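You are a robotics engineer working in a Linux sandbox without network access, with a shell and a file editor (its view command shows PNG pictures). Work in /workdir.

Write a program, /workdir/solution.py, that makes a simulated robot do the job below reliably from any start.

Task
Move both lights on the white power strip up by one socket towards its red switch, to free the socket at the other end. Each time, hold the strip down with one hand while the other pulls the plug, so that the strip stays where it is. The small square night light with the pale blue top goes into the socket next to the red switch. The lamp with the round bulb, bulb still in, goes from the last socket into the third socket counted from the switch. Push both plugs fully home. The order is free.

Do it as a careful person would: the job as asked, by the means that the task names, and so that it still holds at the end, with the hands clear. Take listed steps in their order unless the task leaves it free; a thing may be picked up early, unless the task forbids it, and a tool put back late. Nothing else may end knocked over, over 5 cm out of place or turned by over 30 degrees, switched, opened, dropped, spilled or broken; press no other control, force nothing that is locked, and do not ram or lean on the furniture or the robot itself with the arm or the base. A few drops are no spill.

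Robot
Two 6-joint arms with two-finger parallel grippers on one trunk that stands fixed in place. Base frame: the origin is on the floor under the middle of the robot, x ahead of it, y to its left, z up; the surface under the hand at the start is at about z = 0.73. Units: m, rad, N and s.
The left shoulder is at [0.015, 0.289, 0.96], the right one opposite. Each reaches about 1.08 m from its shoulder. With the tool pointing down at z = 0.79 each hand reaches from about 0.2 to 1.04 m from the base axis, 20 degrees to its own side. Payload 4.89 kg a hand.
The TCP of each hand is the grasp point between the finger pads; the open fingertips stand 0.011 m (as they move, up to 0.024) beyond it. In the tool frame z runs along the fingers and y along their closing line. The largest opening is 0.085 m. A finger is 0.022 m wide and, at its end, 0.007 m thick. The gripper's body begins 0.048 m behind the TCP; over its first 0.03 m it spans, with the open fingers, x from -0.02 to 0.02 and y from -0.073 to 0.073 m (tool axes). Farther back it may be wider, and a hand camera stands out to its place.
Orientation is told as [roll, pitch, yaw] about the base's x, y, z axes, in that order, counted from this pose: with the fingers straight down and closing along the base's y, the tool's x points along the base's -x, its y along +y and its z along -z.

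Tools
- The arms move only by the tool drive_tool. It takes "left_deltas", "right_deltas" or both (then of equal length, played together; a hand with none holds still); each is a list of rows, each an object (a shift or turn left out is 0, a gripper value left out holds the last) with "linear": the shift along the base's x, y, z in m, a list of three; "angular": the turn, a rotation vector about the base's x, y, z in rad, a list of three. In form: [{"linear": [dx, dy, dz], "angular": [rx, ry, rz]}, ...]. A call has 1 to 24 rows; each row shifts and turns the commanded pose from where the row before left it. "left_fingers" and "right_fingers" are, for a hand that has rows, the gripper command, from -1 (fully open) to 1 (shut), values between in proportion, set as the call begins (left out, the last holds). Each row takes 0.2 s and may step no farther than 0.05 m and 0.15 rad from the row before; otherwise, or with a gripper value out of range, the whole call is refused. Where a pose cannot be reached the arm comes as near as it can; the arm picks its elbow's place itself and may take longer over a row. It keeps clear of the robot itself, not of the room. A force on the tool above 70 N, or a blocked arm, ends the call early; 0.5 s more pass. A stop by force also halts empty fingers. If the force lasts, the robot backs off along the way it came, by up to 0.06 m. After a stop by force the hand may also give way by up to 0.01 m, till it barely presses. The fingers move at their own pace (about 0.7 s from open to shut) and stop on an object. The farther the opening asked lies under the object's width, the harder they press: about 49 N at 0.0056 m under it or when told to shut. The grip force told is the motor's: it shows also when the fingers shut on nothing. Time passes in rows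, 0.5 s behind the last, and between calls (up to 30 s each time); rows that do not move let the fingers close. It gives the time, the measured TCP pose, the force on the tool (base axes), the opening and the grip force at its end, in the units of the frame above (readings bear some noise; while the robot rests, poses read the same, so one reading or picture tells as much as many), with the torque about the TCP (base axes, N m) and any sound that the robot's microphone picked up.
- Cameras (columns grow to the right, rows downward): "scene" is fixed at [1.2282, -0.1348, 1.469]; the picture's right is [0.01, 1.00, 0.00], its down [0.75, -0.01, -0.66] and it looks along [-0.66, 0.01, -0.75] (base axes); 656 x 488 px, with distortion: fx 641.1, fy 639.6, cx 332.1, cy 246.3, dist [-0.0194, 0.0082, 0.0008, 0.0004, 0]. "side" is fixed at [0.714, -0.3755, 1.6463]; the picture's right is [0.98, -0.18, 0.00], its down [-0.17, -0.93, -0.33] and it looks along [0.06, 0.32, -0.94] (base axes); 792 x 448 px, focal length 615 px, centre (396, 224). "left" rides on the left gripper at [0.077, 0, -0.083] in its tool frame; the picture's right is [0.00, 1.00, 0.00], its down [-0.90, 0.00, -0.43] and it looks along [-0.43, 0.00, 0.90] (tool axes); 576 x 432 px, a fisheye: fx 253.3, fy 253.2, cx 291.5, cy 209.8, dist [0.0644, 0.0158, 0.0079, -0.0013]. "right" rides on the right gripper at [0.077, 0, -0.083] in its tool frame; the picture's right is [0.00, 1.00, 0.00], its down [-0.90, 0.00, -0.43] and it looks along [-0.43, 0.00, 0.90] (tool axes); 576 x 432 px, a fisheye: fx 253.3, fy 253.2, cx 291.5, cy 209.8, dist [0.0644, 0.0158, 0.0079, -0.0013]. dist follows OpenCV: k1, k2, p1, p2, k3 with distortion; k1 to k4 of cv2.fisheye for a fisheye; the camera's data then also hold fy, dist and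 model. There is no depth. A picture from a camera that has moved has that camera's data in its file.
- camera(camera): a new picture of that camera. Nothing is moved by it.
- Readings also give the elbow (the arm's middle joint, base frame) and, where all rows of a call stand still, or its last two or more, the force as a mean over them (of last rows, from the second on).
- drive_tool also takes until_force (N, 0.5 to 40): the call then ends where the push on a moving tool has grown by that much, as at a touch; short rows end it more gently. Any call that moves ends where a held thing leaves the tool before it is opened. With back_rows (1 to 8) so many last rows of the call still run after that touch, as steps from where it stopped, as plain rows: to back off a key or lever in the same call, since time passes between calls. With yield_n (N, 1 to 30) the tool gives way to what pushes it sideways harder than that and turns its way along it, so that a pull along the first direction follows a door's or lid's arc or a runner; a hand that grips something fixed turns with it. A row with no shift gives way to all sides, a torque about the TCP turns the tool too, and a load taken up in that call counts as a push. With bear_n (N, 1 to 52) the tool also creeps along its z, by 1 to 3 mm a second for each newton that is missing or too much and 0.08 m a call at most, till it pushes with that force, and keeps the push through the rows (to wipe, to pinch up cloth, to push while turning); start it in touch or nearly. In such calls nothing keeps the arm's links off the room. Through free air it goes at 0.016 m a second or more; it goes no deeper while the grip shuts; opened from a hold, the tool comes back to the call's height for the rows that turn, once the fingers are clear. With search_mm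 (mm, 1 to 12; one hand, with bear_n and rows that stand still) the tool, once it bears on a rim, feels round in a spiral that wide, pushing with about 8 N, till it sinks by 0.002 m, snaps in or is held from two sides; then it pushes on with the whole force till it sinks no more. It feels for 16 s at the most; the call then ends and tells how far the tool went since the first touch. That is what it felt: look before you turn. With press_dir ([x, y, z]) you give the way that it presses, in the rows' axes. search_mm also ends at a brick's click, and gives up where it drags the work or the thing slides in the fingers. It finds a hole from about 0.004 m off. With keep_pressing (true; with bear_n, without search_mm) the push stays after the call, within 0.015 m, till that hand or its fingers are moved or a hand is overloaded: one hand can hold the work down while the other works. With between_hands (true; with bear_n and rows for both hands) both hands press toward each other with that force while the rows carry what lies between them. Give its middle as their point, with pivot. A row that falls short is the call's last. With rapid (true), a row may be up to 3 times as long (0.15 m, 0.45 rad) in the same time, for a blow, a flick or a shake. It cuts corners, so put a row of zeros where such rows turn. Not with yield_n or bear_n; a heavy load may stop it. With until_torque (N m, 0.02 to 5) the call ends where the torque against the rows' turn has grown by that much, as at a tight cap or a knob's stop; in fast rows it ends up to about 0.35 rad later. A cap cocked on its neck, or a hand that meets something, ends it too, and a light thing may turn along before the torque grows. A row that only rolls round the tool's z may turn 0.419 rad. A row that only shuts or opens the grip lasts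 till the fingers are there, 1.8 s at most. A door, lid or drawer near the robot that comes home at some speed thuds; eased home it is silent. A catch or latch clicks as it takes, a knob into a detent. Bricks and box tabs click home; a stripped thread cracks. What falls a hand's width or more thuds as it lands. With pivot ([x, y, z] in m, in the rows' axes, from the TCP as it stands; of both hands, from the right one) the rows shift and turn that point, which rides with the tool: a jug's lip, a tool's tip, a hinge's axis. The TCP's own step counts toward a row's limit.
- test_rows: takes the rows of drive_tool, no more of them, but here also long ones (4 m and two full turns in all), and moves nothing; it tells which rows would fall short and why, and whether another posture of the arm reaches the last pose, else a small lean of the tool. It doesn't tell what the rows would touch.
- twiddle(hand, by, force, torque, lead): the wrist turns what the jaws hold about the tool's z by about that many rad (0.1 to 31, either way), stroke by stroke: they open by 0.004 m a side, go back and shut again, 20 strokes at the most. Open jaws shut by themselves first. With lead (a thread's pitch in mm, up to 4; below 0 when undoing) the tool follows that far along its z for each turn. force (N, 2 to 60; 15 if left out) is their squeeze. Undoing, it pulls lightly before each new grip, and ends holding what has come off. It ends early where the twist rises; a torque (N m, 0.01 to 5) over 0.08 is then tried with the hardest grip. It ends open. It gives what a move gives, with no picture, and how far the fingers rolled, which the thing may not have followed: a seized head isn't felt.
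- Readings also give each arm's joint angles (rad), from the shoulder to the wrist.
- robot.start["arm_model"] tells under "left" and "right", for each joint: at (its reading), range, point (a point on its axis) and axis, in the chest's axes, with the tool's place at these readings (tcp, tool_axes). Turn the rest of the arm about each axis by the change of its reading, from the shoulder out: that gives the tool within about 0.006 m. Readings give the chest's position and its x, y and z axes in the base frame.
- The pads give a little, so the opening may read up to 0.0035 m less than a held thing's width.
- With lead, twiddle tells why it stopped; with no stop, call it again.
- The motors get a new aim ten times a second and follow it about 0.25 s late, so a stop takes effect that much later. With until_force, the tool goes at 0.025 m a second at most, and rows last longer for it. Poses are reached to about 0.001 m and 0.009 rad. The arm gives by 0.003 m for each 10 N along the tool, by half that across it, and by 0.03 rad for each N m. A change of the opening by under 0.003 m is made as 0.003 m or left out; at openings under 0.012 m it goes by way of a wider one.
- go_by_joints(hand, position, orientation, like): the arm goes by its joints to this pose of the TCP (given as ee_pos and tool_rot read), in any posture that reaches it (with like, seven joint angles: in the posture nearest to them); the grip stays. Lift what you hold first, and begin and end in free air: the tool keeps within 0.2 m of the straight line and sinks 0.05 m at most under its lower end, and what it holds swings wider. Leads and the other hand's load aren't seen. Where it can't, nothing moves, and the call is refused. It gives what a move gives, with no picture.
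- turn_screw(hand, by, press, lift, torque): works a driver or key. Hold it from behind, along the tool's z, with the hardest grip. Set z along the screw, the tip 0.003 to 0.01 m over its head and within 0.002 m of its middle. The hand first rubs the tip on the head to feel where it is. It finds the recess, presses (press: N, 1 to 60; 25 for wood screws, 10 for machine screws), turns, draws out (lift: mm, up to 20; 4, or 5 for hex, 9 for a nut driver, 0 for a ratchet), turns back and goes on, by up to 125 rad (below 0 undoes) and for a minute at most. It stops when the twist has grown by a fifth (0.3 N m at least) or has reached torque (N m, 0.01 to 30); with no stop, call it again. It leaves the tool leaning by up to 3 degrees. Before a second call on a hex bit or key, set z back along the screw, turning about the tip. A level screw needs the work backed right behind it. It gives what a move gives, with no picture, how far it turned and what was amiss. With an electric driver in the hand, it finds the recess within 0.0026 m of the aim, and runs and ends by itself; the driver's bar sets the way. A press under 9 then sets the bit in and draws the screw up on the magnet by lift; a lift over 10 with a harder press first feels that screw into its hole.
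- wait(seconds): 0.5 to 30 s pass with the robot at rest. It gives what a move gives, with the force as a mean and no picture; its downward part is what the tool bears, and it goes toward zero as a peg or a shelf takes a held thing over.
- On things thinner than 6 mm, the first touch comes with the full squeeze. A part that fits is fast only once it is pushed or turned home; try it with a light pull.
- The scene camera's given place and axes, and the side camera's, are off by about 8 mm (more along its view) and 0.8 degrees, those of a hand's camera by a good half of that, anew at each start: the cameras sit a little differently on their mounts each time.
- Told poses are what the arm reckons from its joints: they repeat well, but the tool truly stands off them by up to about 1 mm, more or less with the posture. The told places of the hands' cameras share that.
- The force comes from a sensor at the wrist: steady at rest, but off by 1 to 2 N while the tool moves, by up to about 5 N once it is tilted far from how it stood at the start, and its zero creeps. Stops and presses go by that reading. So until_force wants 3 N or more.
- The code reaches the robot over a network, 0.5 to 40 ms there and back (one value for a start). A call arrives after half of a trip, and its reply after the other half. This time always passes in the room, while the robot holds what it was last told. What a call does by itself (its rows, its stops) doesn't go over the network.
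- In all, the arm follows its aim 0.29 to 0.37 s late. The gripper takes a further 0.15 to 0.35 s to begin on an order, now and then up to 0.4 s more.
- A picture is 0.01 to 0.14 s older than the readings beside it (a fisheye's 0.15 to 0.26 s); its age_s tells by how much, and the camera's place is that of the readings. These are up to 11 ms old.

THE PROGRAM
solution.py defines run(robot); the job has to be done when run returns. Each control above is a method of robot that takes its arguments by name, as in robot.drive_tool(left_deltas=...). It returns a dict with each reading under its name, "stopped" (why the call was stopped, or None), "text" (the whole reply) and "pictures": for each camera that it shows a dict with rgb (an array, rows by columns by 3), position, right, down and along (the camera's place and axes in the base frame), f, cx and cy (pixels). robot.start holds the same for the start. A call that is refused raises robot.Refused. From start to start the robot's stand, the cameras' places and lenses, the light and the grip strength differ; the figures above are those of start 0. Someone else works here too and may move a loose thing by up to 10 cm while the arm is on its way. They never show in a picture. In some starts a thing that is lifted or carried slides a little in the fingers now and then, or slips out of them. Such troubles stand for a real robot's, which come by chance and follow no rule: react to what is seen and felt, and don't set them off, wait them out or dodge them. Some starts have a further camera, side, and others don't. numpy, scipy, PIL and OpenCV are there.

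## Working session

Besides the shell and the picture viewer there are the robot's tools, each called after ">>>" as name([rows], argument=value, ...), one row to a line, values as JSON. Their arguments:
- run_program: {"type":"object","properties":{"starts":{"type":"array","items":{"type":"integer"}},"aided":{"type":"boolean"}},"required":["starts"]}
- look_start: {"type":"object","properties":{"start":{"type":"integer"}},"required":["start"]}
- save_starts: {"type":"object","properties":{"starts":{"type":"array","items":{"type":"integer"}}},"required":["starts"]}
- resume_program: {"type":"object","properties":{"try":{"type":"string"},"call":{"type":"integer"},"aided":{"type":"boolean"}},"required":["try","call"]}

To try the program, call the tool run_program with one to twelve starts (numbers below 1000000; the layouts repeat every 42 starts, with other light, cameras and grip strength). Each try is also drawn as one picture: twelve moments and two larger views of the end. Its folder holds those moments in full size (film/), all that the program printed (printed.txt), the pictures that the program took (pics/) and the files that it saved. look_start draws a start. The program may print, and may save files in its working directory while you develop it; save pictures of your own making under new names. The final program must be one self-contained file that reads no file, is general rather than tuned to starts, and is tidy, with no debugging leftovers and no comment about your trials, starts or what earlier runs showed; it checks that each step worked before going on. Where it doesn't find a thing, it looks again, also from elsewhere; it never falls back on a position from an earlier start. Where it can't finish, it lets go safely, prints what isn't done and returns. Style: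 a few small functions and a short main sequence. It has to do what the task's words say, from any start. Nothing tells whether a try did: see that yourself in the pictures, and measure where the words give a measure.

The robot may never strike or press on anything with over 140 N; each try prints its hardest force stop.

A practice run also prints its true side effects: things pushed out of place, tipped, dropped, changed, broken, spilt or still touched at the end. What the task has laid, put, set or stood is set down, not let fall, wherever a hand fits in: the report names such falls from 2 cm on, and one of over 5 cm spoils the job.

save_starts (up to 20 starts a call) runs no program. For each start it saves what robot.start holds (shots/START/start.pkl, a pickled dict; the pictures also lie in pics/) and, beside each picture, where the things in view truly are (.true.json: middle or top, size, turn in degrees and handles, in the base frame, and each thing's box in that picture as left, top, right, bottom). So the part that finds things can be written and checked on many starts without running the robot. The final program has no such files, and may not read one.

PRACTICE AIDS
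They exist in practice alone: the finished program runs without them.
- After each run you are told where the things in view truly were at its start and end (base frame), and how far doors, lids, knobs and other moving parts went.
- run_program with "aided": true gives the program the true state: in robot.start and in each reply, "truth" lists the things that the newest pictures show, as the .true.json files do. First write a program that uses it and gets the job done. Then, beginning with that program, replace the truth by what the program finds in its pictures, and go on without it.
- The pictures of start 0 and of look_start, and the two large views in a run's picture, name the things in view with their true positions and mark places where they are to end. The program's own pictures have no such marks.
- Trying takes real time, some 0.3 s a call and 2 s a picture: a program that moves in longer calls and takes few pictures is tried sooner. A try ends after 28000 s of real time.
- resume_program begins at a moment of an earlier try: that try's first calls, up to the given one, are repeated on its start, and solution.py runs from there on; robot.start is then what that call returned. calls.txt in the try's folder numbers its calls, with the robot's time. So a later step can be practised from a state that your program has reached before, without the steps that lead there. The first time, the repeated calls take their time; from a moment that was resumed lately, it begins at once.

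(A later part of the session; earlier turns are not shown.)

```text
truly, at the end (base frame, m): power strip middle [0.877, -0.13, 0.75], turned -91.0 degrees; plug-in night light middle [0.878, -0.079, 0.77], turned -91.0 degrees; plug-in lamp holder middle [0.876, -0.181, 0.783], turned -91.0 degrees; led light bulb middle [0.876, -0.18, 0.857], turned -91.0 degrees; power strip switch middle [0.879, -0.034, 0.772], turned to 12.0 degrees (shut -12.0, open 12.0); blue tape marker middle [0.808, -0.244, 0.73], turned -134.0 degrees; fourth strip socket middle [0.874, -0.232, 0.733], slid to 0.0 (shut 0.0, open 0.0); crumpled tissue middle [0.993, 0.105, 0.747], its own corners [[0.968, 0.05, 0.752], [0.959, 0.044, 0.759], [1.058, 0.075, 0.739], [1.054, 0.074, 0.734]], 28% lying open; plastic bowl middle [0.844, 0.226, 0.761], turned -90.0 degrees; deep plastic plate middle [1.012, 0.115, 0.746], turned -90.0 degrees; white tape marker middle [0.824, -0.325, 0.73], turned -104.0 degrees; yellow tape marker middle [0.947, -0.195, 0.73], turned -114.0 degrees; white tape marker middle [0.742, -0.309, 0.73], turned -99.0 degrees; yellow tape marker middle [0.738, -0.335, 0.73], turned -173.0 degrees; wrist strap middle [0.693, -0.1, 0.736]; yellow tape marker middle [0.659, -0.222, 0.73], turned -101.0 degrees
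truly, parts that move: power strip switch turns from -12 (shut) to 12 (open) degrees: 12 at the start, 12 to 12 on the way, 12 at the end; tape lock slider slides from 0 (shut) to 7 (open) mm: 0 at the start, 0 to 0 on the way, 0 at the end; measuring tape hook slides from 0 (shut) to 45 (open) mm: -0 at the start, -0 to -0 on the way, -0 at the end; second strip socket slides from 0 (shut) to 0 (open) mm: 0 at the start, 0 to 0 on the way, 0 at the end; first strip socket slides from 0 (shut) to 0 (open) mm: 0 at the start, 0 to 0 on the way, -0 at the end; fourth strip socket slides from 0 (shut) to 0 (open) mm: 0 at the start, 0 to 0 on the way, 0 at the end
The night light is in socket 1 and is on.
The lamp is in socket 3 and is on.

start 136: the program ran to its end; ended at 175 s after 154 calls; force stops 0; side effects: none; picture: runs/020_start136/film.png
truly, at the start (base frame, m): power strip middle [0.825, -0.18, 0.75], turned -90.0 degrees; plug-in night light middle [0.825, -0.18, 0.77], turned -90.0 degrees; plug-in lamp holder middle [0.825, -0.282, 0.783], turned -90.0 degrees; frosted plastic glass middle [0.65, 0.34, 0.763], turned 100.0 degrees; plastic bowl middle [0.794, 0.176, 0.761], turned -90.0 degrees; frosted plastic glass middle [0.548, -0.009, 0.763], turned -70.0 degrees; plastic spoon middle [0.367, 0.154, 0.785], turned -149.0 degrees; steel nail middle [0.385, -0.247, 0.835], turned -97.0 degrees; steel nail middle [0.408, -0.063, 0.835], turned -97.0 degrees; yellow tape marker middle [0.61, -0.559, 0.73], turned -128.0 degrees; measuring tape hook middle [0.561, -0.069, 0.747], slid to -0.0 (shut 0.0, open 0.045); large plastic mug middle [0.351, 0.161, 0.773], turned 120.0 degrees; tape measure middle [0.601, -0.078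, 0.747], turned -143.0 degrees; white tape marker middle [0.585, -0.579, 0.73], turned -152.0 degrees; yellow tape marker middle [0.688, -0.385, 0.73], turned -173.0 degrees; led light bulb middle [0.825, -0.282, 0.857], turned -90.0 degrees
truly, at the end (base frame, m): power strip middle [0.823, -0.181, 0.75], turned -91.0 degrees; plug-in night light middle [0.824, -0.13, 0.77], turned -90.0 degrees; plug-in lamp holder middle [0.822, -0.232, 0.783], turned -90.0 degrees; led light bulb middle [0.822, -0.231, 0.857], turned -90.0 degrees; power strip switch middle [0.825, -0.084, 0.772], turned to 12.0 degrees (shut -12.0, open 12.0); blue tape marker middle [0.758, -0.294, 0.73], turned -134.0 degrees; fourth strip socket middle [0.822, -0.283, 0.733], slid to 0.0001 (shut 0.0, open 0.0); crumpled tissue middle [0.943, 0.055, 0.747], its own corners [[0.918, 0.0, 0.752], [0.909, -0.006, 0.759], [1.008, 0.025, 0.739], [1.004, 0.024, 0.734]], 28% lying open; plastic bowl middle [0.794, 0.176, 0.761], turned -90.0 degrees; deep plastic plate middle [0.962, 0.065, 0.746], turned -90.0 degrees; white tape marker middle [0.774, -0.375, 0.73], turned -104.0 degrees; yellow tape marker middle [0.897, -0.245, 0.73], turned -114.0 degrees; white tape marker middle [0.692, -0.359, 0.73], turned -99.0 degrees; yellow tape marker middle [0.688, -0.385, 0.73], turned -173.0 degrees; wrist strap middle [0.643, -0.15, 0.736]; yellow tape marker middle [0.609, -0.272, 0.73], turned -101.0 degrees
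truly, parts that move: measuring tape hook slides from 0 (shut) to 45 (open) mm: -0 at the start, -0 to -0 on the way, -0 at the end; power strip switch turns from -12 (shut) to 12 (open) degrees: 12 at the start, 12 to 12 on the way, 12 at the end; tape lock slider slides from 0 (shut) to 7 (open) mm: 0 at the start, 0 to 0 on the way, 0 at the end; second strip socket slides from 0 (shut) to 0 (open) mm: 0 at the start, 0 to 0 on the way, 0 at the end; first strip socket slides from 0 (shut) to 0 (open) mm: 0 at the start, 0 to 0 on the way, -0 at the end; fourth strip socket slides from 0 (shut) to 0 (open) mm: 0.1 at the start, 0.1 to 0.1 on the way, 0.1 at the end
The night light is in socket 1 and is on.
The lamp is in socket 3 and is on.
```

```bash
cd /workdir; python dev/rep.py 'runs/020_*'; ls runs/020_start125 runs/020_start125/pics | head -40; for s in shots/*; do ls $s/pics | grep -c side.png; done | sort | uniq -c
```

```text
020_start125 t181 n160 maxerr 
     grip=50 pull=25 hold=53 rocks=3 touch=[12] end=-0 prock=1 | grip=53 pull=22 hold=51 rocks=1 touch=[12] end=0
020_start126 t182 n157 maxerr 
     grip=72 pull=19 hold=55 rocks=1 touch=[12] end=-1 | grip=76 pull=30 hold=57 rocks=1 touch=[13] end=-0 prock=1
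020_start127 t187 n157 maxerr 
     grip=64 pull=27 hold=53 rocks=3 touch=[13] end=-1 prock=1 | grip=66 pull=17 hold=54 touch=[13] end=0
020_start128 t181 n155 maxerr 
     grip=50 pull=22 hold=52 rocks=2 touch=[12] end=-0 | grip=52 pull=22 hold=54 rocks=2 touch=[12] end=0
020_start129 t174 n150 maxerr 
     grip=42 pull=19 hold=55 rocks=1 touch=[12] end=0 | grip=43 pull=20 hold=55 touch=[12] end=0
020_start130 t166 n153 maxerr 
     grip=58 pull=25 hold=56 rocks=2 touch=[12] end=-0 | grip=60 pull=31 hold=55 rocks=1 touch=[13] end=0
020_start131 t188 n161 maxerr 
     grip=62 pull=25 hold=55 rocks=1 touch=[13] end=-1 prock=1 | grip=65 pull=28 hold=53 rocks=2 touch=[13] end=-0 prock=1
020_start132 t186 n156 maxerr 
     grip=54 pull=24 hold=54 rocks=2 touch=[13] end=-1 prock=1 | grip=56 pull=23 hold=52 rocks=1 touch=[12] end=-0
020_start133 t164 n145 maxerr 
     grip=45 pull=18 hold=54 touch=[12] end=-0 | grip=46 pull=20 hold=54 rocks=1 touch=[12] end=0
020_start134 t162 n145 maxerr 
     grip=37 pull=18 hold=53 touch=[12] end=-0 | grip=38 pull=16 hold=52 touch=[11] end=-0
020_start135 t167 n152 maxerr 
     grip=53 pull=24 hold=53 rocks=2 touch=[13] end=-0 | grip=55 pull=17 hold=55 touch=[12] end=0
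020_start136 t175 n154 maxerr 
     grip=62 pull=24 hold=54 rocks=2 touch=[12] end=-0 | grip=62 pull=27 hold=54 rocks=1 touch=[13] end=0
runs/020_start125:
calls.txt
film
film.png
log.pkl
pics
printed.txt
solution.py

runs/020_start125/pics:
000_left.json
000_left.png
000_right.json
000_right.png
000_scene.json
000_scene.png
000_side.json
000_side.png
002_scene.json
002_scene.png
005_right.json
005_right.png
009_right.json
009_right.png
012_right.json
012_right.png
016_right.json
016_right.png
018_scene.json
018_scene.png
025_right.json
025_right.png
032_right.json
032_right.png
063_right.json
063_right.png
073_right.json
073_right.png
076_right.json
076_right.png
     30 1
```

```bash
cd /workdir && cat dev/build.sh && wc dev/main.py && cat -n dev/main.py | sed -n 1,330p
```

```text
#!/bin/bash
# dev/build.sh [clean]  -> solution.py
cd /workdir
if [ "$1" = clean ]; then cp dev/main.py solution.py; else cat dev/main.py dev/wrap.py $1 > solution.py; fi
python -m py_compile solution.py && echo built
  707  3616 30739 dev/main.py
     1	"""Moves the night light and the lamp up by one socket on the power strip.
     2	
     3	The strip is found by its socket rims, its red switch and the night light's blue top. For each
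     4	plug the left hand presses the strip onto the table while the right hand pulls the plug; the right
     5	hand then carries it over the next socket and pushes it home. Units: m, rad, N; leans in degrees.
     6	"""
     7	import itertools
     8	from typing import NamedTuple
     9	
    10	import cv2
    11	import numpy as np
    12	from scipy.optimize import least_squares
    13	from scipy.spatial.transform import Rotation
    14	
    15	UP = np.array([0.0, 0.0, 1.0])
    16	FINGERS_DOWN = np.diag([-1.0, 1.0, -1.0])
    17	FINGER_EDGE = np.array([0.011, 0.0, 0.024])  # lowest edge of shut, leaning fingers, in tool axes
    18	WIDEST = 0.085
    19	
    20	# The strip. Places on it are told along its axis from its middle, and in height over its top.
    21	STRIP_TOP = 0.73 + 0.04
    22	SOCKETS = {1, 2, 3, 4}  # counted from the switch
    23	PITCH = 0.051
    24	SOCKET_RADIUS = 0.019
    25	SWITCH_ALONG, SWITCH_HEIGHT = 0.0966, 0.0044
    26	BLUE_RADIUS, BLUE_HEIGHT = 0.023, 0.030
    27	CLEAR_Z = STRIP_TOP + 0.24  # a hand passes over the bulb at this z, also with a plug in it
    28	LIFT = 0.048  # takes a plug's pins well clear of the strip's top
    29	PINS_IN = 0.014  # a plug that stands less proud than this has its pins in their holes
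    30	LOOSE = 0.01  # about how proud a plug stands that is in a socket but not home
    31	
    32	HOLD_FORCE = 55
    33	STILL = 0.008  # a strip that seems to have moved less than this is where it was
    34	CELL = 0.001  # size of a pixel in a plan view
    35	
    36	
    37	class Plug(NamedTuple):
    38	    name: str
    39	    source: int
    40	    target: int
    41	    width: float
    42	    gap: float  # opening of the fingers as they go round it
    43	    grip_height: float
    44	    grip_lean: tuple  # azimuth (from square to the strip) and tilt of the right hand
    45	    hold_along: float  # where the left hand presses
    46	    hold_lean: tuple
    47	    glow_height: float
    48	    edges: tuple  # heights of level edges on its side; 1 if it is lighter above the edge, else -1
    49	    most_sag: float  # how far it can slide down between the fingers and still be held
    50	
    51	
    52	NIGHT_LIGHT = Plug('night light', source=2, target=1, width=0.049, gap=0.062,
    53	                   grip_height=0.029, grip_lean=(0, 30), hold_along=0.076, hold_lean=(-80, 35),
    54	                   glow_height=0.034, edges=((0.029, -1),), most_sag=0.025)
    55	LAMP = Plug('lamp', source=4, target=3, width=0.041, gap=0.066,
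    56	            grip_height=0.032, grip_lean=(25, 55), hold_along=-0.0255, hold_lean=(-65, 36),
    57	            glow_height=0.112, edges=((0.0028, -1), (0.0052, 1)), most_sag=0.04)
    58	
    59	
    60	class Trouble(Exception):
    61	    """A step did not work."""
    62	
    63	
    64	def socket_along(number):
    65	    return (2 - number) * PITCH
    66	
    67	
    68	def on_strip(pose, along, height=0.0):
    69	    x, y, z, heading = pose
    70	    return np.array([x + along * np.cos(heading), y + along * np.sin(heading), z + height])
    71	
    72	
    73	def spin(angle):
    74	    return Rotation.from_euler('z', angle).as_matrix()
    75	
    76	
    77	def raised(pose, height):
    78	    """The hand pose (position, rotation), lifted to that height if it lies lower."""
    79	    position, rotation = pose
    80	    return np.r_[position[:2], max(position[2], height)], rotation
    81	
    82	
    83	# ---------------------------------------------------------------- pictures
    84	
    85	def project(picture, mount, points):
    86	    """Pixels of points in the room; mount is the camera's shift and turn from its told place."""
    87	    axes = np.array([picture['right'], picture['down'], picture['along']])
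    88	    axes = Rotation.from_rotvec(mount[3:]).as_matrix() @ axes
    89	    seen = (points - picture['position']) @ axes.T + mount[:3]
    90	    radius = np.hypot(seen[..., 0], seen[..., 1]) + 1e-12
    91	    k = picture.get('dist', np.zeros(4))
    92	    if picture.get('model') == 'fisheye':
    93	        angle = np.arctan2(radius, seen[..., 2])
    94	        bent = angle * np.polyval([*k[3::-1], 1], angle ** 2)
    95	    else:
    96	        slope = radius / np.maximum(seen[..., 2], 1e-3)
    97	        bent = slope * np.polyval([k[1], k[0], 1], np.minimum(slope ** 2, 1))
    98	    focal = [picture['f'], picture.get('fy', picture['f'])]
    99	    return seen[..., :2] * (bent / radius)[..., None] * focal + [picture['cx'], picture['cy']]
   100	
   101	
   102	def sample(picture, mount, points):
   103	    """The picture's colours at a grid of points in the room."""
   104	    pixels = np.clip(project(picture, mount, points), -9, 9999).astype(np.float32)
   105	    return cv2.remap(picture['rgb'].astype(np.float32), pixels, None, cv2.INTER_LINEAR,
   106	                     borderMode=cv2.BORDER_REPLICATE)
   107	
   108	
   109	def plan_view(picture, mount, middle, reach):
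   110	    """The picture redrawn on the level plane through middle, as seen from straight above."""
   111	    half = round(reach / CELL)
   112	    rows, columns = np.mgrid[-half:half + 1, -half:half + 1]
   113	    return sample(picture, mount, middle + CELL * np.stack([rows, columns, 0 * rows], -1))
   114	
   115	
   116	def dark_discs(image, radius, least):
   117	    """Middles and scores of the discs of that radius that are darker than what lies round them."""
   118	    slope = np.array(np.gradient(cv2.GaussianBlur(image, (0, 0), 0.7)))
   119	    slope /= np.hypot(*slope) + 10
   120	    half = int(radius / CELL) + 3
   121	    offset = np.mgrid[-half:half + 1, -half:half + 1]
   122	    distance = np.hypot(*offset) + 1e-9
   123	    ring = np.exp(-(distance - radius / CELL) ** 2 / 1.2)
   124	    score = sum(cv2.filter2D(s, -1, o / distance * ring / ring.sum()) for s, o in zip(slope, offset))
   125	    peaks = np.argwhere((score == cv2.dilate(score, np.ones((15, 15)))) & (score > least))
   126	    found = []
   127	    for i, j in peaks[np.argsort(-score[tuple(peaks.T)])][:12]:
   128	        near = score[i - 1:i + 2, j - 1:j + 2]
   129	        if near.shape == (3, 3):
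   130	            shift = [(a - c) / (2 * (a - 2 * b + c) - 1e-9) for a, b, c in (near[:, 1], near[1])]
   131	            found.append((np.add([i, j], shift), score[i, j]))
   132	    return found
   133	
   134	
   135	def red_spots(view):
   136	    """Middles and scores of the red patches that are about as large as the switch."""
   137	    r, g, b = np.moveaxis(view, -1, 0)
   138	    red = (r - g > 75) & (r - b > 75) & (r > 150) & (g - b < 0.45 * (r - b))
   139	    outlines, _ = cv2.findContours(red.astype(np.uint8), cv2.RETR_EXTERNAL, cv2.CHAIN_APPROX_NONE)
   140	    moments = [cv2.moments(cv2.convexHull(outline)) for outline in outlines]
   141	    return [(np.array([m['m01'], m['m10']]) / m['m00'], 0.5)
   142	            for m in moments if 120e-6 < m['m00'] * CELL ** 2 < 650e-6]
   143	
   144	
   145	class Mark(NamedTuple):
   146	    """A thing seen at place that may be the strip's feature at along and height."""
   147	    along: float
   148	    height: float
   149	    place: np.ndarray
   150	    score: float
   151	
   152	
   153	def find_marks(picture, mount, middle, reach, plugged):
   154	    def view(height):
   155	        return plan_view(picture, mount, middle + height * UP, reach)
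   156	
   157	    def marks(found, along, height):
   158	        return [Mark(along, height, middle + [*(cell * CELL - reach), height], score) for cell, score in found]
   159	
   160	    found = marks(red_spots(view(SWITCH_HEIGHT)), SWITCH_ALONG, SWITCH_HEIGHT)
   161	    rims = dark_discs(view(0).mean(-1), SOCKET_RADIUS, 0.15)
   162	    for number in SOCKETS - set(plugged.values()):
   163	        found += marks(rims, socket_along(number), 0.0)
   164	    if NIGHT_LIGHT in plugged:
   165	        tops = dark_discs(view(BLUE_HEIGHT) @ np.float32([1, -0.5, -0.5]), BLUE_RADIUS, 0.38)
   166	        found += marks(tops, socket_along(plugged[NIGHT_LIGHT]), BLUE_HEIGHT)
   167	    return found
   168	
   169	
   170	def line_up(marks, slack, heading=None):
   171	    """The best set of marks that lie as the strip's features do, and the x, y and heading they give."""
   172	    along = np.array([mark.along for mark in marks])
   173	    place = np.array([mark.place[:2] for mark in marks])
   174	    score = np.array([mark.score for mark in marks])
   175	    best, chosen, pose = 0, [], None
   176	    for i, j in itertools.permutations(range(len(marks)), 2):
   177	        gap, step = along[j] - along[i], place[j] - place[i]
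   178	        angle = np.arctan2(step[1], step[0])
   179	        if gap <= 0 or abs(np.hypot(*step) - gap) > slack or (heading is not None and np.cos(angle - heading) < 0):
   180	            continue
   181	        way = step / np.hypot(*step)
   182	        middle = (place[i] + place[j] - (along[i] + along[j]) * way) / 2
   183	        miss = np.hypot(*(middle + along[:, None] * way - place).T) / slack
   184	        worth = score * (1 - miss ** 2 / 2) * (miss < 1)
   185	        used = [max(np.flatnonzero(along == feature), key=worth.__getitem__) for feature in set(along)]
   186	        if worth[used].sum() > best:
   187	            best, chosen, pose = worth[used].sum(), [marks[k] for k in used if worth[k] > 0], (*middle, angle)
   188	    return chosen, pose
   189	
   190	
   191	def plug_sag(picture, mount, plug, foot):
   192	    """How much lower a held plug hangs than with its foot there; None if its edges don't show."""
   193	    heights, sags = np.arange(-0.045, 0.045, 0.0005), np.arange(-0.009, plug.most_sag, 0.0005)
   194	    towards = picture['position'] - foot
   195	    angles = np.arctan2(towards[1], towards[0]) + np.linspace(-0.7, 0.7, 29)
   196	    arc = plug.width / 2 * np.stack([np.cos(angles), np.sin(angles), 0 * angles], -1)
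   197	    side = np.log(sample(picture, mount, foot + arc + heights[:, None, None] * UP).mean(-1) + 30)
   198	    slope = np.median(np.gradient(cv2.GaussianBlur(side, (0, 0), 1.2), axis=0), axis=1)
   199	    score = np.min([sign * np.interp(height - sags, heights, slope) for height, sign in plug.edges], axis=0)
   200	    return sags[np.argmax(score)] if score.max() > 0.012 else None
   201	
   202	
   203	def pixel_errors(sightings, pose, mount):
   204	    return np.array([project(picture, mount, on_strip(pose, mark.along, mark.height)) - pixel
   205	                     for picture, mark, pixel in sightings])
   206	
   207	
   208	def fit(sightings, pose, mount, calibrate):
   209	    """The strip's pose, and if asked the camera's mount, that best explain the sightings."""
   210	    spread = np.array([[1.2 if mark.height else 0.5] for _, mark, _ in sightings])
   211	    free = np.arange(10) if calibrate else np.array([0, 1, 3])
   212	
   213	    def unpack(values):
   214	        state = np.r_[pose, mount]
   215	        state[free] = values
   216	        return state[:4], state[4:]
   217	
   218	    def errors(values):
   219	        new_pose, new_mount = unpack(values)
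   220	        return np.r_[np.ravel(pixel_errors(sightings, new_pose, new_mount) / spread),
   221	                     (new_pose[2] - STRIP_TOP) / 0.001, new_mount / [0.004, 0.004, 0.008, 0.008, 0.008, 0.008]]
   222	
   223	    return unpack(least_squares(errors, np.r_[pose, mount][free], loss='soft_l1', x_scale=0.001).x)
   224	
   225	
   226	# ---------------------------------------------------------------- the arms
   227	
   228	class Arms:
   229	    """Moves of the two hands, and the latest readings."""
   230	
   231	    def __init__(self, robot):
   232	        self.robot = robot
   233	        self.now = robot.start
   234	        self.zero = {}
   235	        self.heard = ''
   236	        self.holding_strip = False
   237	        self.shut_on = None
   238	
   239	    def pos(self, hand):
   240	        return np.array(self.now[f'{hand}_ee_pos'])
   241	
   242	    def rot(self, hand):
   243	        return Rotation.from_euler('xyz', self.now[f'{hand}_tool_rot']).as_matrix() @ FINGERS_DOWN
   244	
   245	    def pose(self, hand):
   246	        return self.pos(hand), self.rot(hand)
   247	
   248	    def force(self, hand):
   249	        return np.array(self.now[f'{hand}_contact_force'])
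   250	
   251	    def load(self, hand):
   252	        return self.force(hand) - self.zero[hand]
   253	
   254	    def has_plug(self):
   255	        return self.shut_on is not None and abs(self.now['right_opening'] - self.shut_on.width) < 0.005
   256	
   257	    def check_grip(self):
   258	        if not self.has_plug():
   259	            raise Trouble(f'the {self.shut_on.name} is not in the hand')
   260	
   261	    def picture(self, camera='right'):
   262	        self.now = self.robot.wait(seconds=0.5)
   263	        return self.robot.camera(camera=camera)['pictures'][camera]
   264	
   265	    def drive(self, **arguments):
   266	        self.now = self.robot.drive_tool(**arguments)
   267	        self.heard += str(self.now.get('heard', ''))
   268	        return self.now['stopped']
   269	
   270	    def tare(self, hand):
   271	        self.drive(**{f'{hand}_deltas': [{}] * 2})
   272	        self.zero[hand] = self.force(hand)
   273	
   274	    def fingers(self, hand, opening):
   275	        self.drive(**{f'{hand}_deltas': [{}] * 3, f'{hand}_fingers': 1 - 2 * opening / WIDEST})
   276	
   277	    def go(self, careful=False, **goals):
   278	        """Takes each hand to its (position, rotation); a careful move is slow, exact and ends at a touch."""
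   279	        step, near, guard = (0.005, 0.0009, {'until_force': 7}) if careful else (0.035, 0.004, {})
   280	        limits = {hand: np.linalg.norm(self.force(hand)) + 20 for hand in goals}
   281	        for tries_left in (4, 3, 2, 1, 0):
   282	            shifts = {hand: goals[hand][0] - self.pos(hand) for hand in goals}
   283	            turns = {hand: Rotation.from_matrix(goals[hand][1] @ self.rot(hand).T).as_rotvec() for hand in goals}
   284	            far, angle = (max(map(np.linalg.norm, gaps.values())) for gaps in (shifts, turns))
   285	            if (far < near and angle < 0.015) or (tries_left < 2 and far < 0.004 and angle < 0.03):
   286	                return
   287	            count = int(np.ceil(max(far / step, angle / 0.13)))
   288	            rows = {f'{hand}_deltas': [{'linear': (shifts[hand] / count).tolist(),
   289	                                        'angular': (turns[hand] / count).tolist()}] * min(count, 24) for hand in goals}
   290	            if tries_left and self.drive(**rows, **guard):
   291	                raise Trouble(f'a move was stopped ({self.now["stopped"]})')
   292	            if any(np.linalg.norm(self.force(hand)) > limits[hand] for hand in goals):
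   293	                raise Trouble('a hand met something on its way')
   294	        raise Trouble('a hand did not reach its place')
   295	
   296	    def shift(self, hand, by):
   297	        self.go(**{hand: (self.pos(hand) + by, self.rot(hand))})
   298	
   299	    def rise(self, hands=('left', 'right'), height=CLEAR_Z):
   300	        self.go(**{hand: raised(self.pose(hand), height) for hand in hands})
   301	
   302	    def travel(self, height=CLEAR_Z, **goals):
   303	        """Goes up to that height, across, and down."""
   304	        self.rise(goals, height)
   305	        self.go(**{hand: raised(goal, height) for hand, goal in goals.items()})
   306	        self.go(**goals)
   307	
   308	    def touch_down(self, hand, most):
   309	        """Sinks until the hand or its load touches something; False if nothing is there."""
   310	        count = min(int(np.ceil(most / 0.0025)), 24)
   311	        return bool(self.drive(**{f'{hand}_deltas': [{'linear': [0, 0, -most / count]}] * count}, until_force=4))
   312	
   313	    def nudge(self, hand, up):
   314	        """A short step up or down that gives way to side forces, which would drag the strip."""
   315	        side = np.clip(self.load(hand)[:2] * {'left': 0.0003, 'right': 0.0002}[hand], -0.003, 0.003)
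   316	        self.drive(**{f'{hand}_deltas': [{'linear': [*side.tolist(), float(up)]}]})
   317	
   318	    def press(self, hand, force):
   319	        """Brings the hand's downward push to that force; False if it doesn't get there."""
   320	        for _ in range(12):
   321	            load = self.load(hand)
   322	            if abs(load[2] - force) < 2.5 and np.hypot(*load[:2]) < 2.5:
   323	                break
   324	            self.nudge(hand, np.clip((load[2] - force) * 0.00045, -0.007, 0.01))
   325	        return abs(self.load(hand)[2] - force) < 8
   326	
   327	    def rock(self, angle):
   328	        """Rocks the held plug from side to side about its pins."""
   329	        axis = np.cross(self.rot('right')[:, 1], UP)
   330	        rows = [{'angular': (turn * angle * axis).tolist()} for turn in (1, 0, -1, -1, 0, 1)]
```

```bash
cd /workdir && cat -n dev/main.py | sed -n 331,900p
```

```text
   331	        self.drive(right_deltas=rows, pivot=[0, 0, -0.05])
   332	
   333	
   334	# ---------------------------------------------------------------- what is known of strip and plugs
   335	
   336	class Strip:
   337	    """The strip's pose (x, y, z of its top's middle, heading to the switch) and what is plugged into it."""
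   338	
   339	    def __init__(self, arms):
   340	        self.arms = arms
   341	        self.pose = None
   342	        self.mount = np.zeros(6)
   343	        self.search_errors = {}
   344	        self.plugged = {plug: plug.source for plug in (NIGHT_LIGHT, LAMP)}
   345	        self.picture = None
   346	        self.rim_scores = {}
   347	
   348	    def at(self, along, height=0.0):
   349	        return on_strip(self.pose, along, height)
   350	
   351	    def lean(self, azimuth, tilt):
   352	        turn = Rotation.from_euler('yz', [-tilt, azimuth - 90], degrees=True).as_matrix()
   353	        return spin(self.pose[3]) @ turn @ FINGERS_DOWN
   354	
   355	    def search(self, known=False):
   356	        """Looks all over the table, with one camera after another; from a known pose it learns the camera's error."""
   357	        for camera in ('scene', 'side', 'right', 'left'):
   358	            try:
   359	                picture = self.arms.picture(camera)
   360	            except self.arms.robot.Refused:
   361	                continue
   362	            marks = find_marks(picture, np.zeros(6), np.array([0.7, 0.0, STRIP_TOP]), 0.55, self.plugged)
   363	            marks, pose = line_up(marks, 0.007)
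   364	            if any(mark.along == SWITCH_ALONG for mark in marks) and sum(mark.score for mark in marks) > 1.35:
   365	                pose = np.insert(pose, 2, STRIP_TOP)
   366	                if known:
   367	                    self.search_errors[camera] = pose - self.pose
   368	                self.pose = pose - self.search_errors.get(camera, 0)
   369	                return True
   370	        return False
   371	
   372	    def sight(self, picture):
   373	        """The strip's features in a picture of the right hand's camera, and the rough pose they give."""
   374	        found = find_marks(picture, self.mount, self.pose[:3], 0.25, self.plugged)
   375	        marks, pose = line_up(found, 0.005, self.pose[3])
   376	        if not any(mark.height for mark in marks):  # rims all look alike: alone, they count only where expected
   377	            near = [mark for mark in found if np.linalg.norm(mark.place - self.at(mark.along, mark.height)) < PITCH / 3]
   378	            marks, pose = line_up(near, 0.005, self.pose[3])
   379	        sightings = [(picture, mark, project(picture, self.mount, mark.place)) for mark in marks]
   380	        return sightings, np.insert(pose, 2, self.pose[2]) if marks else None
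   381	
   382	    def calibrate(self, pictures):
   383	        """Fits the strip's pose and the camera's mount together; False if the pictures disagree."""
   384	        self.mount = np.zeros(6)
   385	        for _ in range(2):
   386	            views = [view for view in map(self.sight, pictures) if len(view[0]) >= 3]
   387	            if len(views) < len(pictures) - 1:
   388	                return False
   389	            sightings = [sighting for seen, _ in views for sighting in seen]
   390	            self.pose, self.mount = fit(sightings, views[-1][1], self.mount, calibrate=True)
   391	        return np.sqrt(np.mean(pixel_errors(sightings, self.pose, self.mount) ** 2)) < 1.2
   392	
   393	    def look(self):
   394	        """Brings the pose up to date. Gives how far the strip has moved, or infinity if it isn't seen."""
   395	        self.picture = self.arms.picture()
   396	        sightings, pose = self.sight(self.picture)
   397	        if not sightings:
   398	            return np.inf
   399	        pose, _ = fit(sightings, pose, self.mount, calibrate=False)
   400	        moved = max(np.linalg.norm(on_strip(pose, end) - self.at(end)) for end in (-0.1, 0.1))
   401	        if len(sightings) < 3 and moved > STILL:
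   402	            return np.inf
   403	        self.pose = pose
   404	        self.rim_scores = {mark.along: mark.score for _, mark, _ in sightings if not mark.height}
   405	        return moved
   406	
   407	    def shines(self, plug):
   408	        """Whether the last look, from the side, showed the light on, which it is only with its plug fully home."""
   409	        patch = self.at(socket_along(self.plugged[plug])) + np.mgrid[-4:5, -4:5, :1].reshape(3, 9, 9).T * 0.002
   410	        glow, body = (np.median(sample(self.picture, self.mount, patch + height * UP), (0, 1))
   411	                      for height in (plug.glow_height, plug.grip_height))
   412	        return glow[2] > 1.3 * glow[0] if plug is NIGHT_LIGHT else glow.sum() > 1.17 * body.sum()
   413	
   414	
   415	class Grasp:
   416	    """How a plug sits in the right hand. Its foot is level with the strip's top when it is home."""
   417	
   418	    def __init__(self, strip, plug, foot, position, rotation):
   419	        self.strip, self.plug = strip, plug
   420	        self.offset = spin(-strip.pose[3]) @ (position - foot)
   421	        self.rotation = spin(-strip.pose[3]) @ rotation
   422	        self.sag = 0.0
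   423	
   424	    def hand_pose(self, spot, height):
   425	        """Puts the foot that high over the new socket, and off its middle by spot (along, across)."""
   426	        turn = spin(self.strip.pose[3])
   427	        socket = self.strip.at(socket_along(self.plug.target), height + self.sag)
   428	        return socket + turn @ (self.offset + [*spot, 0]), turn @ self.rotation
   429	
   430	    def see_sag(self, arms):
   431	        """Reads from the last look how far the plug has slid down between the fingers."""
   432	        arms.check_grip()
   433	        foot = arms.pos('right') - arms.rot('right') @ self.rotation.T @ self.offset
   434	        sag = plug_sag(self.strip.picture, self.strip.mount, self.plug, foot)
   435	        self.sag = self.sag if sag is None else sag
   436	
   437	
   438	def grip_pose(strip, plug, back=0.0, up=0.0):
   439	    rotation = strip.lean(*plug.grip_lean)
   440	    return strip.at(socket_along(strip.plugged[plug]), plug.grip_height + up) - back * rotation[:, 2], rotation
   441	
   442	
   443	def view_pose(strip, plug):
   444	    return grip_pose(strip, plug, back=0.07, up=0.05)
   445	
   446	
   447	def hold_pose(strip, plug, aside=0.0, up=0.0):
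   448	    rotation = strip.lean(*plug.hold_lean)
   449	    return strip.at(plug.hold_along + aside, up) - rotation @ FINGER_EDGE, rotation
   450	
   451	
   452	def overview_pose(strip, tilt=15, roll=0, distance=0.21):
   453	    rotation = strip.lean(10, tilt) @ spin(roll)
   454	    return strip.at(0) - distance * rotation[:, 2], rotation
   455	
   456	
   457	# ---------------------------------------------------------------- finding things
   458	
   459	def find_strip(arms, strip):
   460	    """Finds the strip roughly; if need be the hands move, to clear the view and to look from elsewhere."""
   461	    if strip.search():
   462	        return
   463	    for x, y in ((0.45, 0.35), (0.7, 0.3), (0.7, 0.16)):
   464	        arms.travel(left=(np.array([x, y, CLEAR_Z]), arms.rot('left')),
   465	                    right=(np.array([x, -y, CLEAR_Z]), arms.rot('right')))
   466	        if strip.search():
   467	            return
   468	    raise Trouble('the power strip was not found')
   469	
   470	
   471	def survey(arms, strip):
   472	    """Looks at the strip from several sides, which also tells how the hand's camera sits."""
   473	    for _ in range(4):
   474	        find_strip(arms, strip)
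   475	        arms.rise()
   476	        pictures = []
   477	        for view in ((12, -1.3), (12, 1.3), (5, 0), (30, 0, 0.16)):
   478	            arms.go(right=overview_pose(strip, *view))
   479	            pictures.append(arms.picture())
   480	        if strip.calibrate(pictures):
   481	            strip.search(known=True)
   482	            return
   483	        arms.rise()
   484	    raise Trouble('the power strip was not seen clearly')
   485	
   486	
   487	def still_there(arms, strip):
   488	    """True if a look shows the strip where it was; if not, the hands rise and it is found anew."""
   489	    moved = strip.look()
   490	    if moved < STILL:
   491	        return True
   492	    arms.rise()
   493	    if moved == np.inf and strip.look() == np.inf:
   494	        find_strip(arms, strip)
   495	    return False
   496	
   497	
   498	def look_from(arms, strip, goals):
   499	    """Takes the hands to goals(), which are told from the strip, and follows the strip if it has moved."""
   500	    for _ in range(5):
   501	        arms.travel(**goals())
   502	        if still_there(arms, strip):
   503	            return
   504	    raise Trouble('the power strip was not seen at rest')
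   505	
   506	
   507	def find_plug(arms, strip, plug):
   508	    """Sees which of its two sockets a plug stands in: the rim of the empty one shows far more clearly."""
   509	    strip.plugged.pop(plug, None)
   510	    for tilt in (15, 30):
   511	        look_from(arms, strip, lambda: {'right': overview_pose(strip, tilt)})
   512	        (faint, taken), (clear, _) = sorted((strip.rim_scores.get(socket_along(number), 0), number)
   513	                                            for number in (plug.source, plug.target))
   514	        if faint < 0.7 * clear:
   515	            strip.plugged[plug] = taken
   516	            return
   517	    raise Trouble(f'the {plug.name} was not found in a socket')
   518	
   519	
   520	# ---------------------------------------------------------------- handling strip and plugs
   521	
   522	def hold_strip(arms, strip, plug):
   523	    """Brings the right hand before the plug and presses the strip down with the left fingertips."""
   524	    look_from(arms, strip, lambda: {'right': view_pose(strip, plug), 'left': hold_pose(strip, plug, 0.08, 0.13)})
   525	    arms.go(left=hold_pose(strip, plug, 0.02, 0.05))
   526	    arms.go(careful=True, left=hold_pose(strip, plug, up=0.014))
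   527	    if not still_there(arms, strip):
   528	        raise Trouble('the power strip was no longer in its place')
   529	    arms.go(careful=True, left=hold_pose(strip, plug, up=0.009))
   530	    arms.tare('left')
   531	    touched = arms.touch_down('left', 0.017)
   532	    if not touched or abs(arms.pos('left')[2] - hold_pose(strip, plug)[0][2]) > 0.005:
   533	        raise Trouble('the left hand did not land on the strip')
   534	    arms.holding_strip = True
   535	    if not arms.press('left', HOLD_FORCE):
   536	        raise Trouble('the strip could not be held down')
   537	
   538	
   539	def free_strip(arms, strip):
   540	    arms.press('left', 2)
   541	    arms.holding_strip = False
   542	    arms.shift('left', 0.045 * UP)
   543	    arms.shift('left', strip.at(0.1, 0.04) - strip.at(0))
   544	
   545	
   546	def take_plug(arms, strip, plug):
   547	    """Grips the plug where it stands. Gives how proud of its socket it was taken to be."""
   548	    proud = 0.0 if strip.shines(plug) else LOOSE
   549	    arms.fingers('right', plug.gap)
   550	    arms.go(right=grip_pose(strip, plug, back=0.06, up=proud))
   551	    arms.go(careful=True, right=grip_pose(strip, plug, up=proud))
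   552	    arms.tare('right')
   553	    arms.fingers('right', 0)
   554	    arms.shut_on = plug
   555	    arms.check_grip()
   556	    return proud
   557	
   558	
   559	def release_plug(arms):
   560	    arms.press('right', 1)
   561	    arms.fingers('right', arms.shut_on.width + 0.01)
   562	    arms.shut_on = None
   563	    arms.shift('right', -0.07 * arms.rot('right')[:, 2])
   564	
   565	
   566	def work_plug(arms, way, force, most):
   567	    """Pulls (way 1) or pushes (way -1), yielding before each step; what sticks is rocked and tried harder."""
   568	    arms.heard = ''
   569	    rocks = 0
   570	    for _ in range(45):
   571	        arms.check_grip()
   572	        yield
   573	        if arms.holding_strip and arms.load('left')[2] < HOLD_FORCE - 10:
   574	            arms.press('left', HOLD_FORCE)
   575	        spare = min(force + 2 * rocks, most) + way * arms.load('right')[2]
   576	        if spare > 0:
   577	            arms.nudge('right', way * np.clip((spare + 2) * 0.0004, 0.001, 0.0028))
   578	        elif rocks < 10:
   579	            arms.rock(0.04 if rocks < 3 else 0.06)
   580	            rocks += 1
   581	        else:
   582	            break
   583	    raise Trouble(f'the {arms.shut_on.name} is stuck')
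   584	
   585	
   586	def pull_plug(arms, strip, plug):
   587	    """Takes the plug, pulls it out and lifts it."""
   588	    proud = take_plug(arms, strip, plug)
   589	    seated, rotation = arms.pose('right')
   590	    for _ in work_plug(arms, 1, force=20, most=26):
   591	        rise = arms.pos('right')[2] - seated[2]
   592	        if 'pop' in arms.heard or (rise > 0.024 and arms.load('right')[2] > -4):
   593	            break
   594	        if rise < 0.008:
   595	            seated[:2] = arms.pos('right')[:2]
   596	    del strip.plugged[plug]
   597	    arms.go(right=(seated + (LIFT - proud) * UP, rotation))
   598	    strip.look()
   599	    return Grasp(strip, plug, strip.at(socket_along(plug.source), proud), seated, rotation)
   600	
   601	
   602	def carry_plug(arms, strip, grasp, spot):
   603	    """Takes the plug over its new socket with the pins clear, till a look shows that all is in place."""
   604	    for _ in range(7):
   605	        there = still_there(arms, strip)
   606	        if there:
   607	            grasp.see_sag(arms)
   608	        position, rotation = grasp.hand_pose(spot, LIFT)
   609	        if there and np.linalg.norm(position - arms.pos('right')) < 0.005:
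   610	            return
   611	        arms.travel(max(position[2], arms.pos('right')[2]), right=(position, rotation))
   612	    raise Trouble(f'the {grasp.plug.name} could not be brought over its socket')
   613	
   614	
   615	def enter_holes(arms, strip, grasp):
   616	    """Lowers the pins into their holes; where they stand on the socket's floor, it tries round about."""
   617	    spots = [(radius * np.sin(angle), radius * np.cos(angle)) for radius, count in ((0, 1), (0.003, 6), (0.006, 10))
   618	             for angle in np.linspace(0, 2 * np.pi, count, endpoint=False)]
   619	    for spot in spots:
   620	        carry_plug(arms, strip, grasp, spot)
   621	        arms.go(careful=True, right=grasp.hand_pose(spot, LIFT - 0.003))
   622	        arms.tare('right')
   623	        touched = arms.touch_down('right', LIFT)
   624	        arms.check_grip()
   625	        first_touch = arms.pos('right')[2]
   626	        if not touched:
   627	            continue
   628	        arms.press('right', 13)
   629	        if arms.pos('right')[2] > first_touch - 0.004:
   630	            strip.look()
   631	            grasp.see_sag(arms)
   632	        if arms.pos('right')[2] < max(first_touch - 0.004, grasp.hand_pose(spot, PINS_IN)[0][2]):
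   633	            strip.plugged[grasp.plug] = grasp.plug.target
   634	            return
   635	    raise Trouble(f'the pins of the {grasp.plug.name} did not find their holes')
   636	
   637	
   638	def push_home(arms, strip, plug):
   639	    """Pushes until the plug snaps in, lets go of it, and sees whether the light is on."""
   640	    lowest = grip_pose(strip, plug)[0][2] - 0.002
   641	    for _ in work_plug(arms, -1, force=34, most=46):
   642	        snapped = 'snap' in arms.heard
   643	        if snapped or arms.pos('right')[2] < lowest:
   644	            break
   645	    arms.press('right', 31)
   646	    release_plug(arms)
   647	    arms.go(right=view_pose(strip, plug))
   648	    strip.look()
   649	    if not (snapped or strip.shines(plug)):
   650	        raise Trouble(f'the {plug.name} is not fully home')
   651	
   652	
   653	def withdraw(arms, strip):
   654	    """Sets down what is held, lets go of everything and lifts both hands clear."""
   655	    if arms.has_plug() and abs(arms.load('right')[2]) < 4:
   656	        any(arms.touch_down('right', 0.06) for _ in range(4))
   657	    if arms.shut_on:
   658	        release_plug(arms)
   659	    if arms.holding_strip:
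   660	        free_strip(arms, strip)
   661	    arms.rise()
   662	    if strip.pose is not None:
   663	        arms.go(left=raised((strip.at(0.22), arms.rot('left')), CLEAR_Z))
   664	
   665	
   666	def move_plug(arms, strip, plug):
   667	    """After a mishap the hands let go, see where the plug stands and go on from there."""
   668	    for tries_left in (3, 2, 1, 0):
   669	        try:
   670	            if strip.plugged[plug] == plug.source:
   671	                hold_strip(arms, strip, plug)
   672	                grasp = pull_plug(arms, strip, plug)
   673	                free_strip(arms, strip)
   674	                enter_holes(arms, strip, grasp)
   675	            else:
   676	                look_from(arms, strip, lambda: {'right': view_pose(strip, plug)})
   677	                if strip.shines(plug):
   678	                    return
   679	                take_plug(arms, strip, plug)
   680	            return push_home(arms, strip, plug)
   681	        except Trouble as trouble:
   682	            if not tries_left:
   683	                raise
   684	            print(f'Going back to the {plug.name}: {trouble}.')
   685	            withdraw(arms, strip)
   686	            find_plug(arms, strip, plug)
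   687	
   688	
   689	def run(robot):
   690	    arms = Arms(robot)
   691	    strip = Strip(arms)
   692	    to_do = [NIGHT_LIGHT, LAMP]
   693	    try:
   694	        survey(arms, strip)
   695	        arms.fingers('left', 0)
   696	        while to_do:
   697	            move_plug(arms, strip, to_do[0])
   698	            to_do.pop(0)
   699	        for plug in strip.plugged:
   700	            print(f'The {plug.name} is in socket {plug.target} and is {"on" if strip.shines(plug) else "NOT on"}.')
   701	    except (Trouble, robot.Refused) as trouble:
   702	        left_undone = ' and '.join(f'moving the {plug.name}' for plug in to_do) or 'the last check'
   703	        print(f'Not done: {left_undone}, because {trouble}.')
   704	    try:
   705	        withdraw(arms, strip)
   706	    except (Trouble, robot.Refused) as trouble:
   707	        print(f'The hands may not be clear: {trouble}.')
```

```bash
cd /workdir && dev/build.sh clean && cmp solution.py dev/main.py && awk 'length>120' solution.py | wc -l && (python -m pyflakes solution.py 2>&1 | head) ; grep -n "open(\|pickle\|truth\|imwrite" solution.py
```

```text
built
0
python3.13: No module named pyflakes
```

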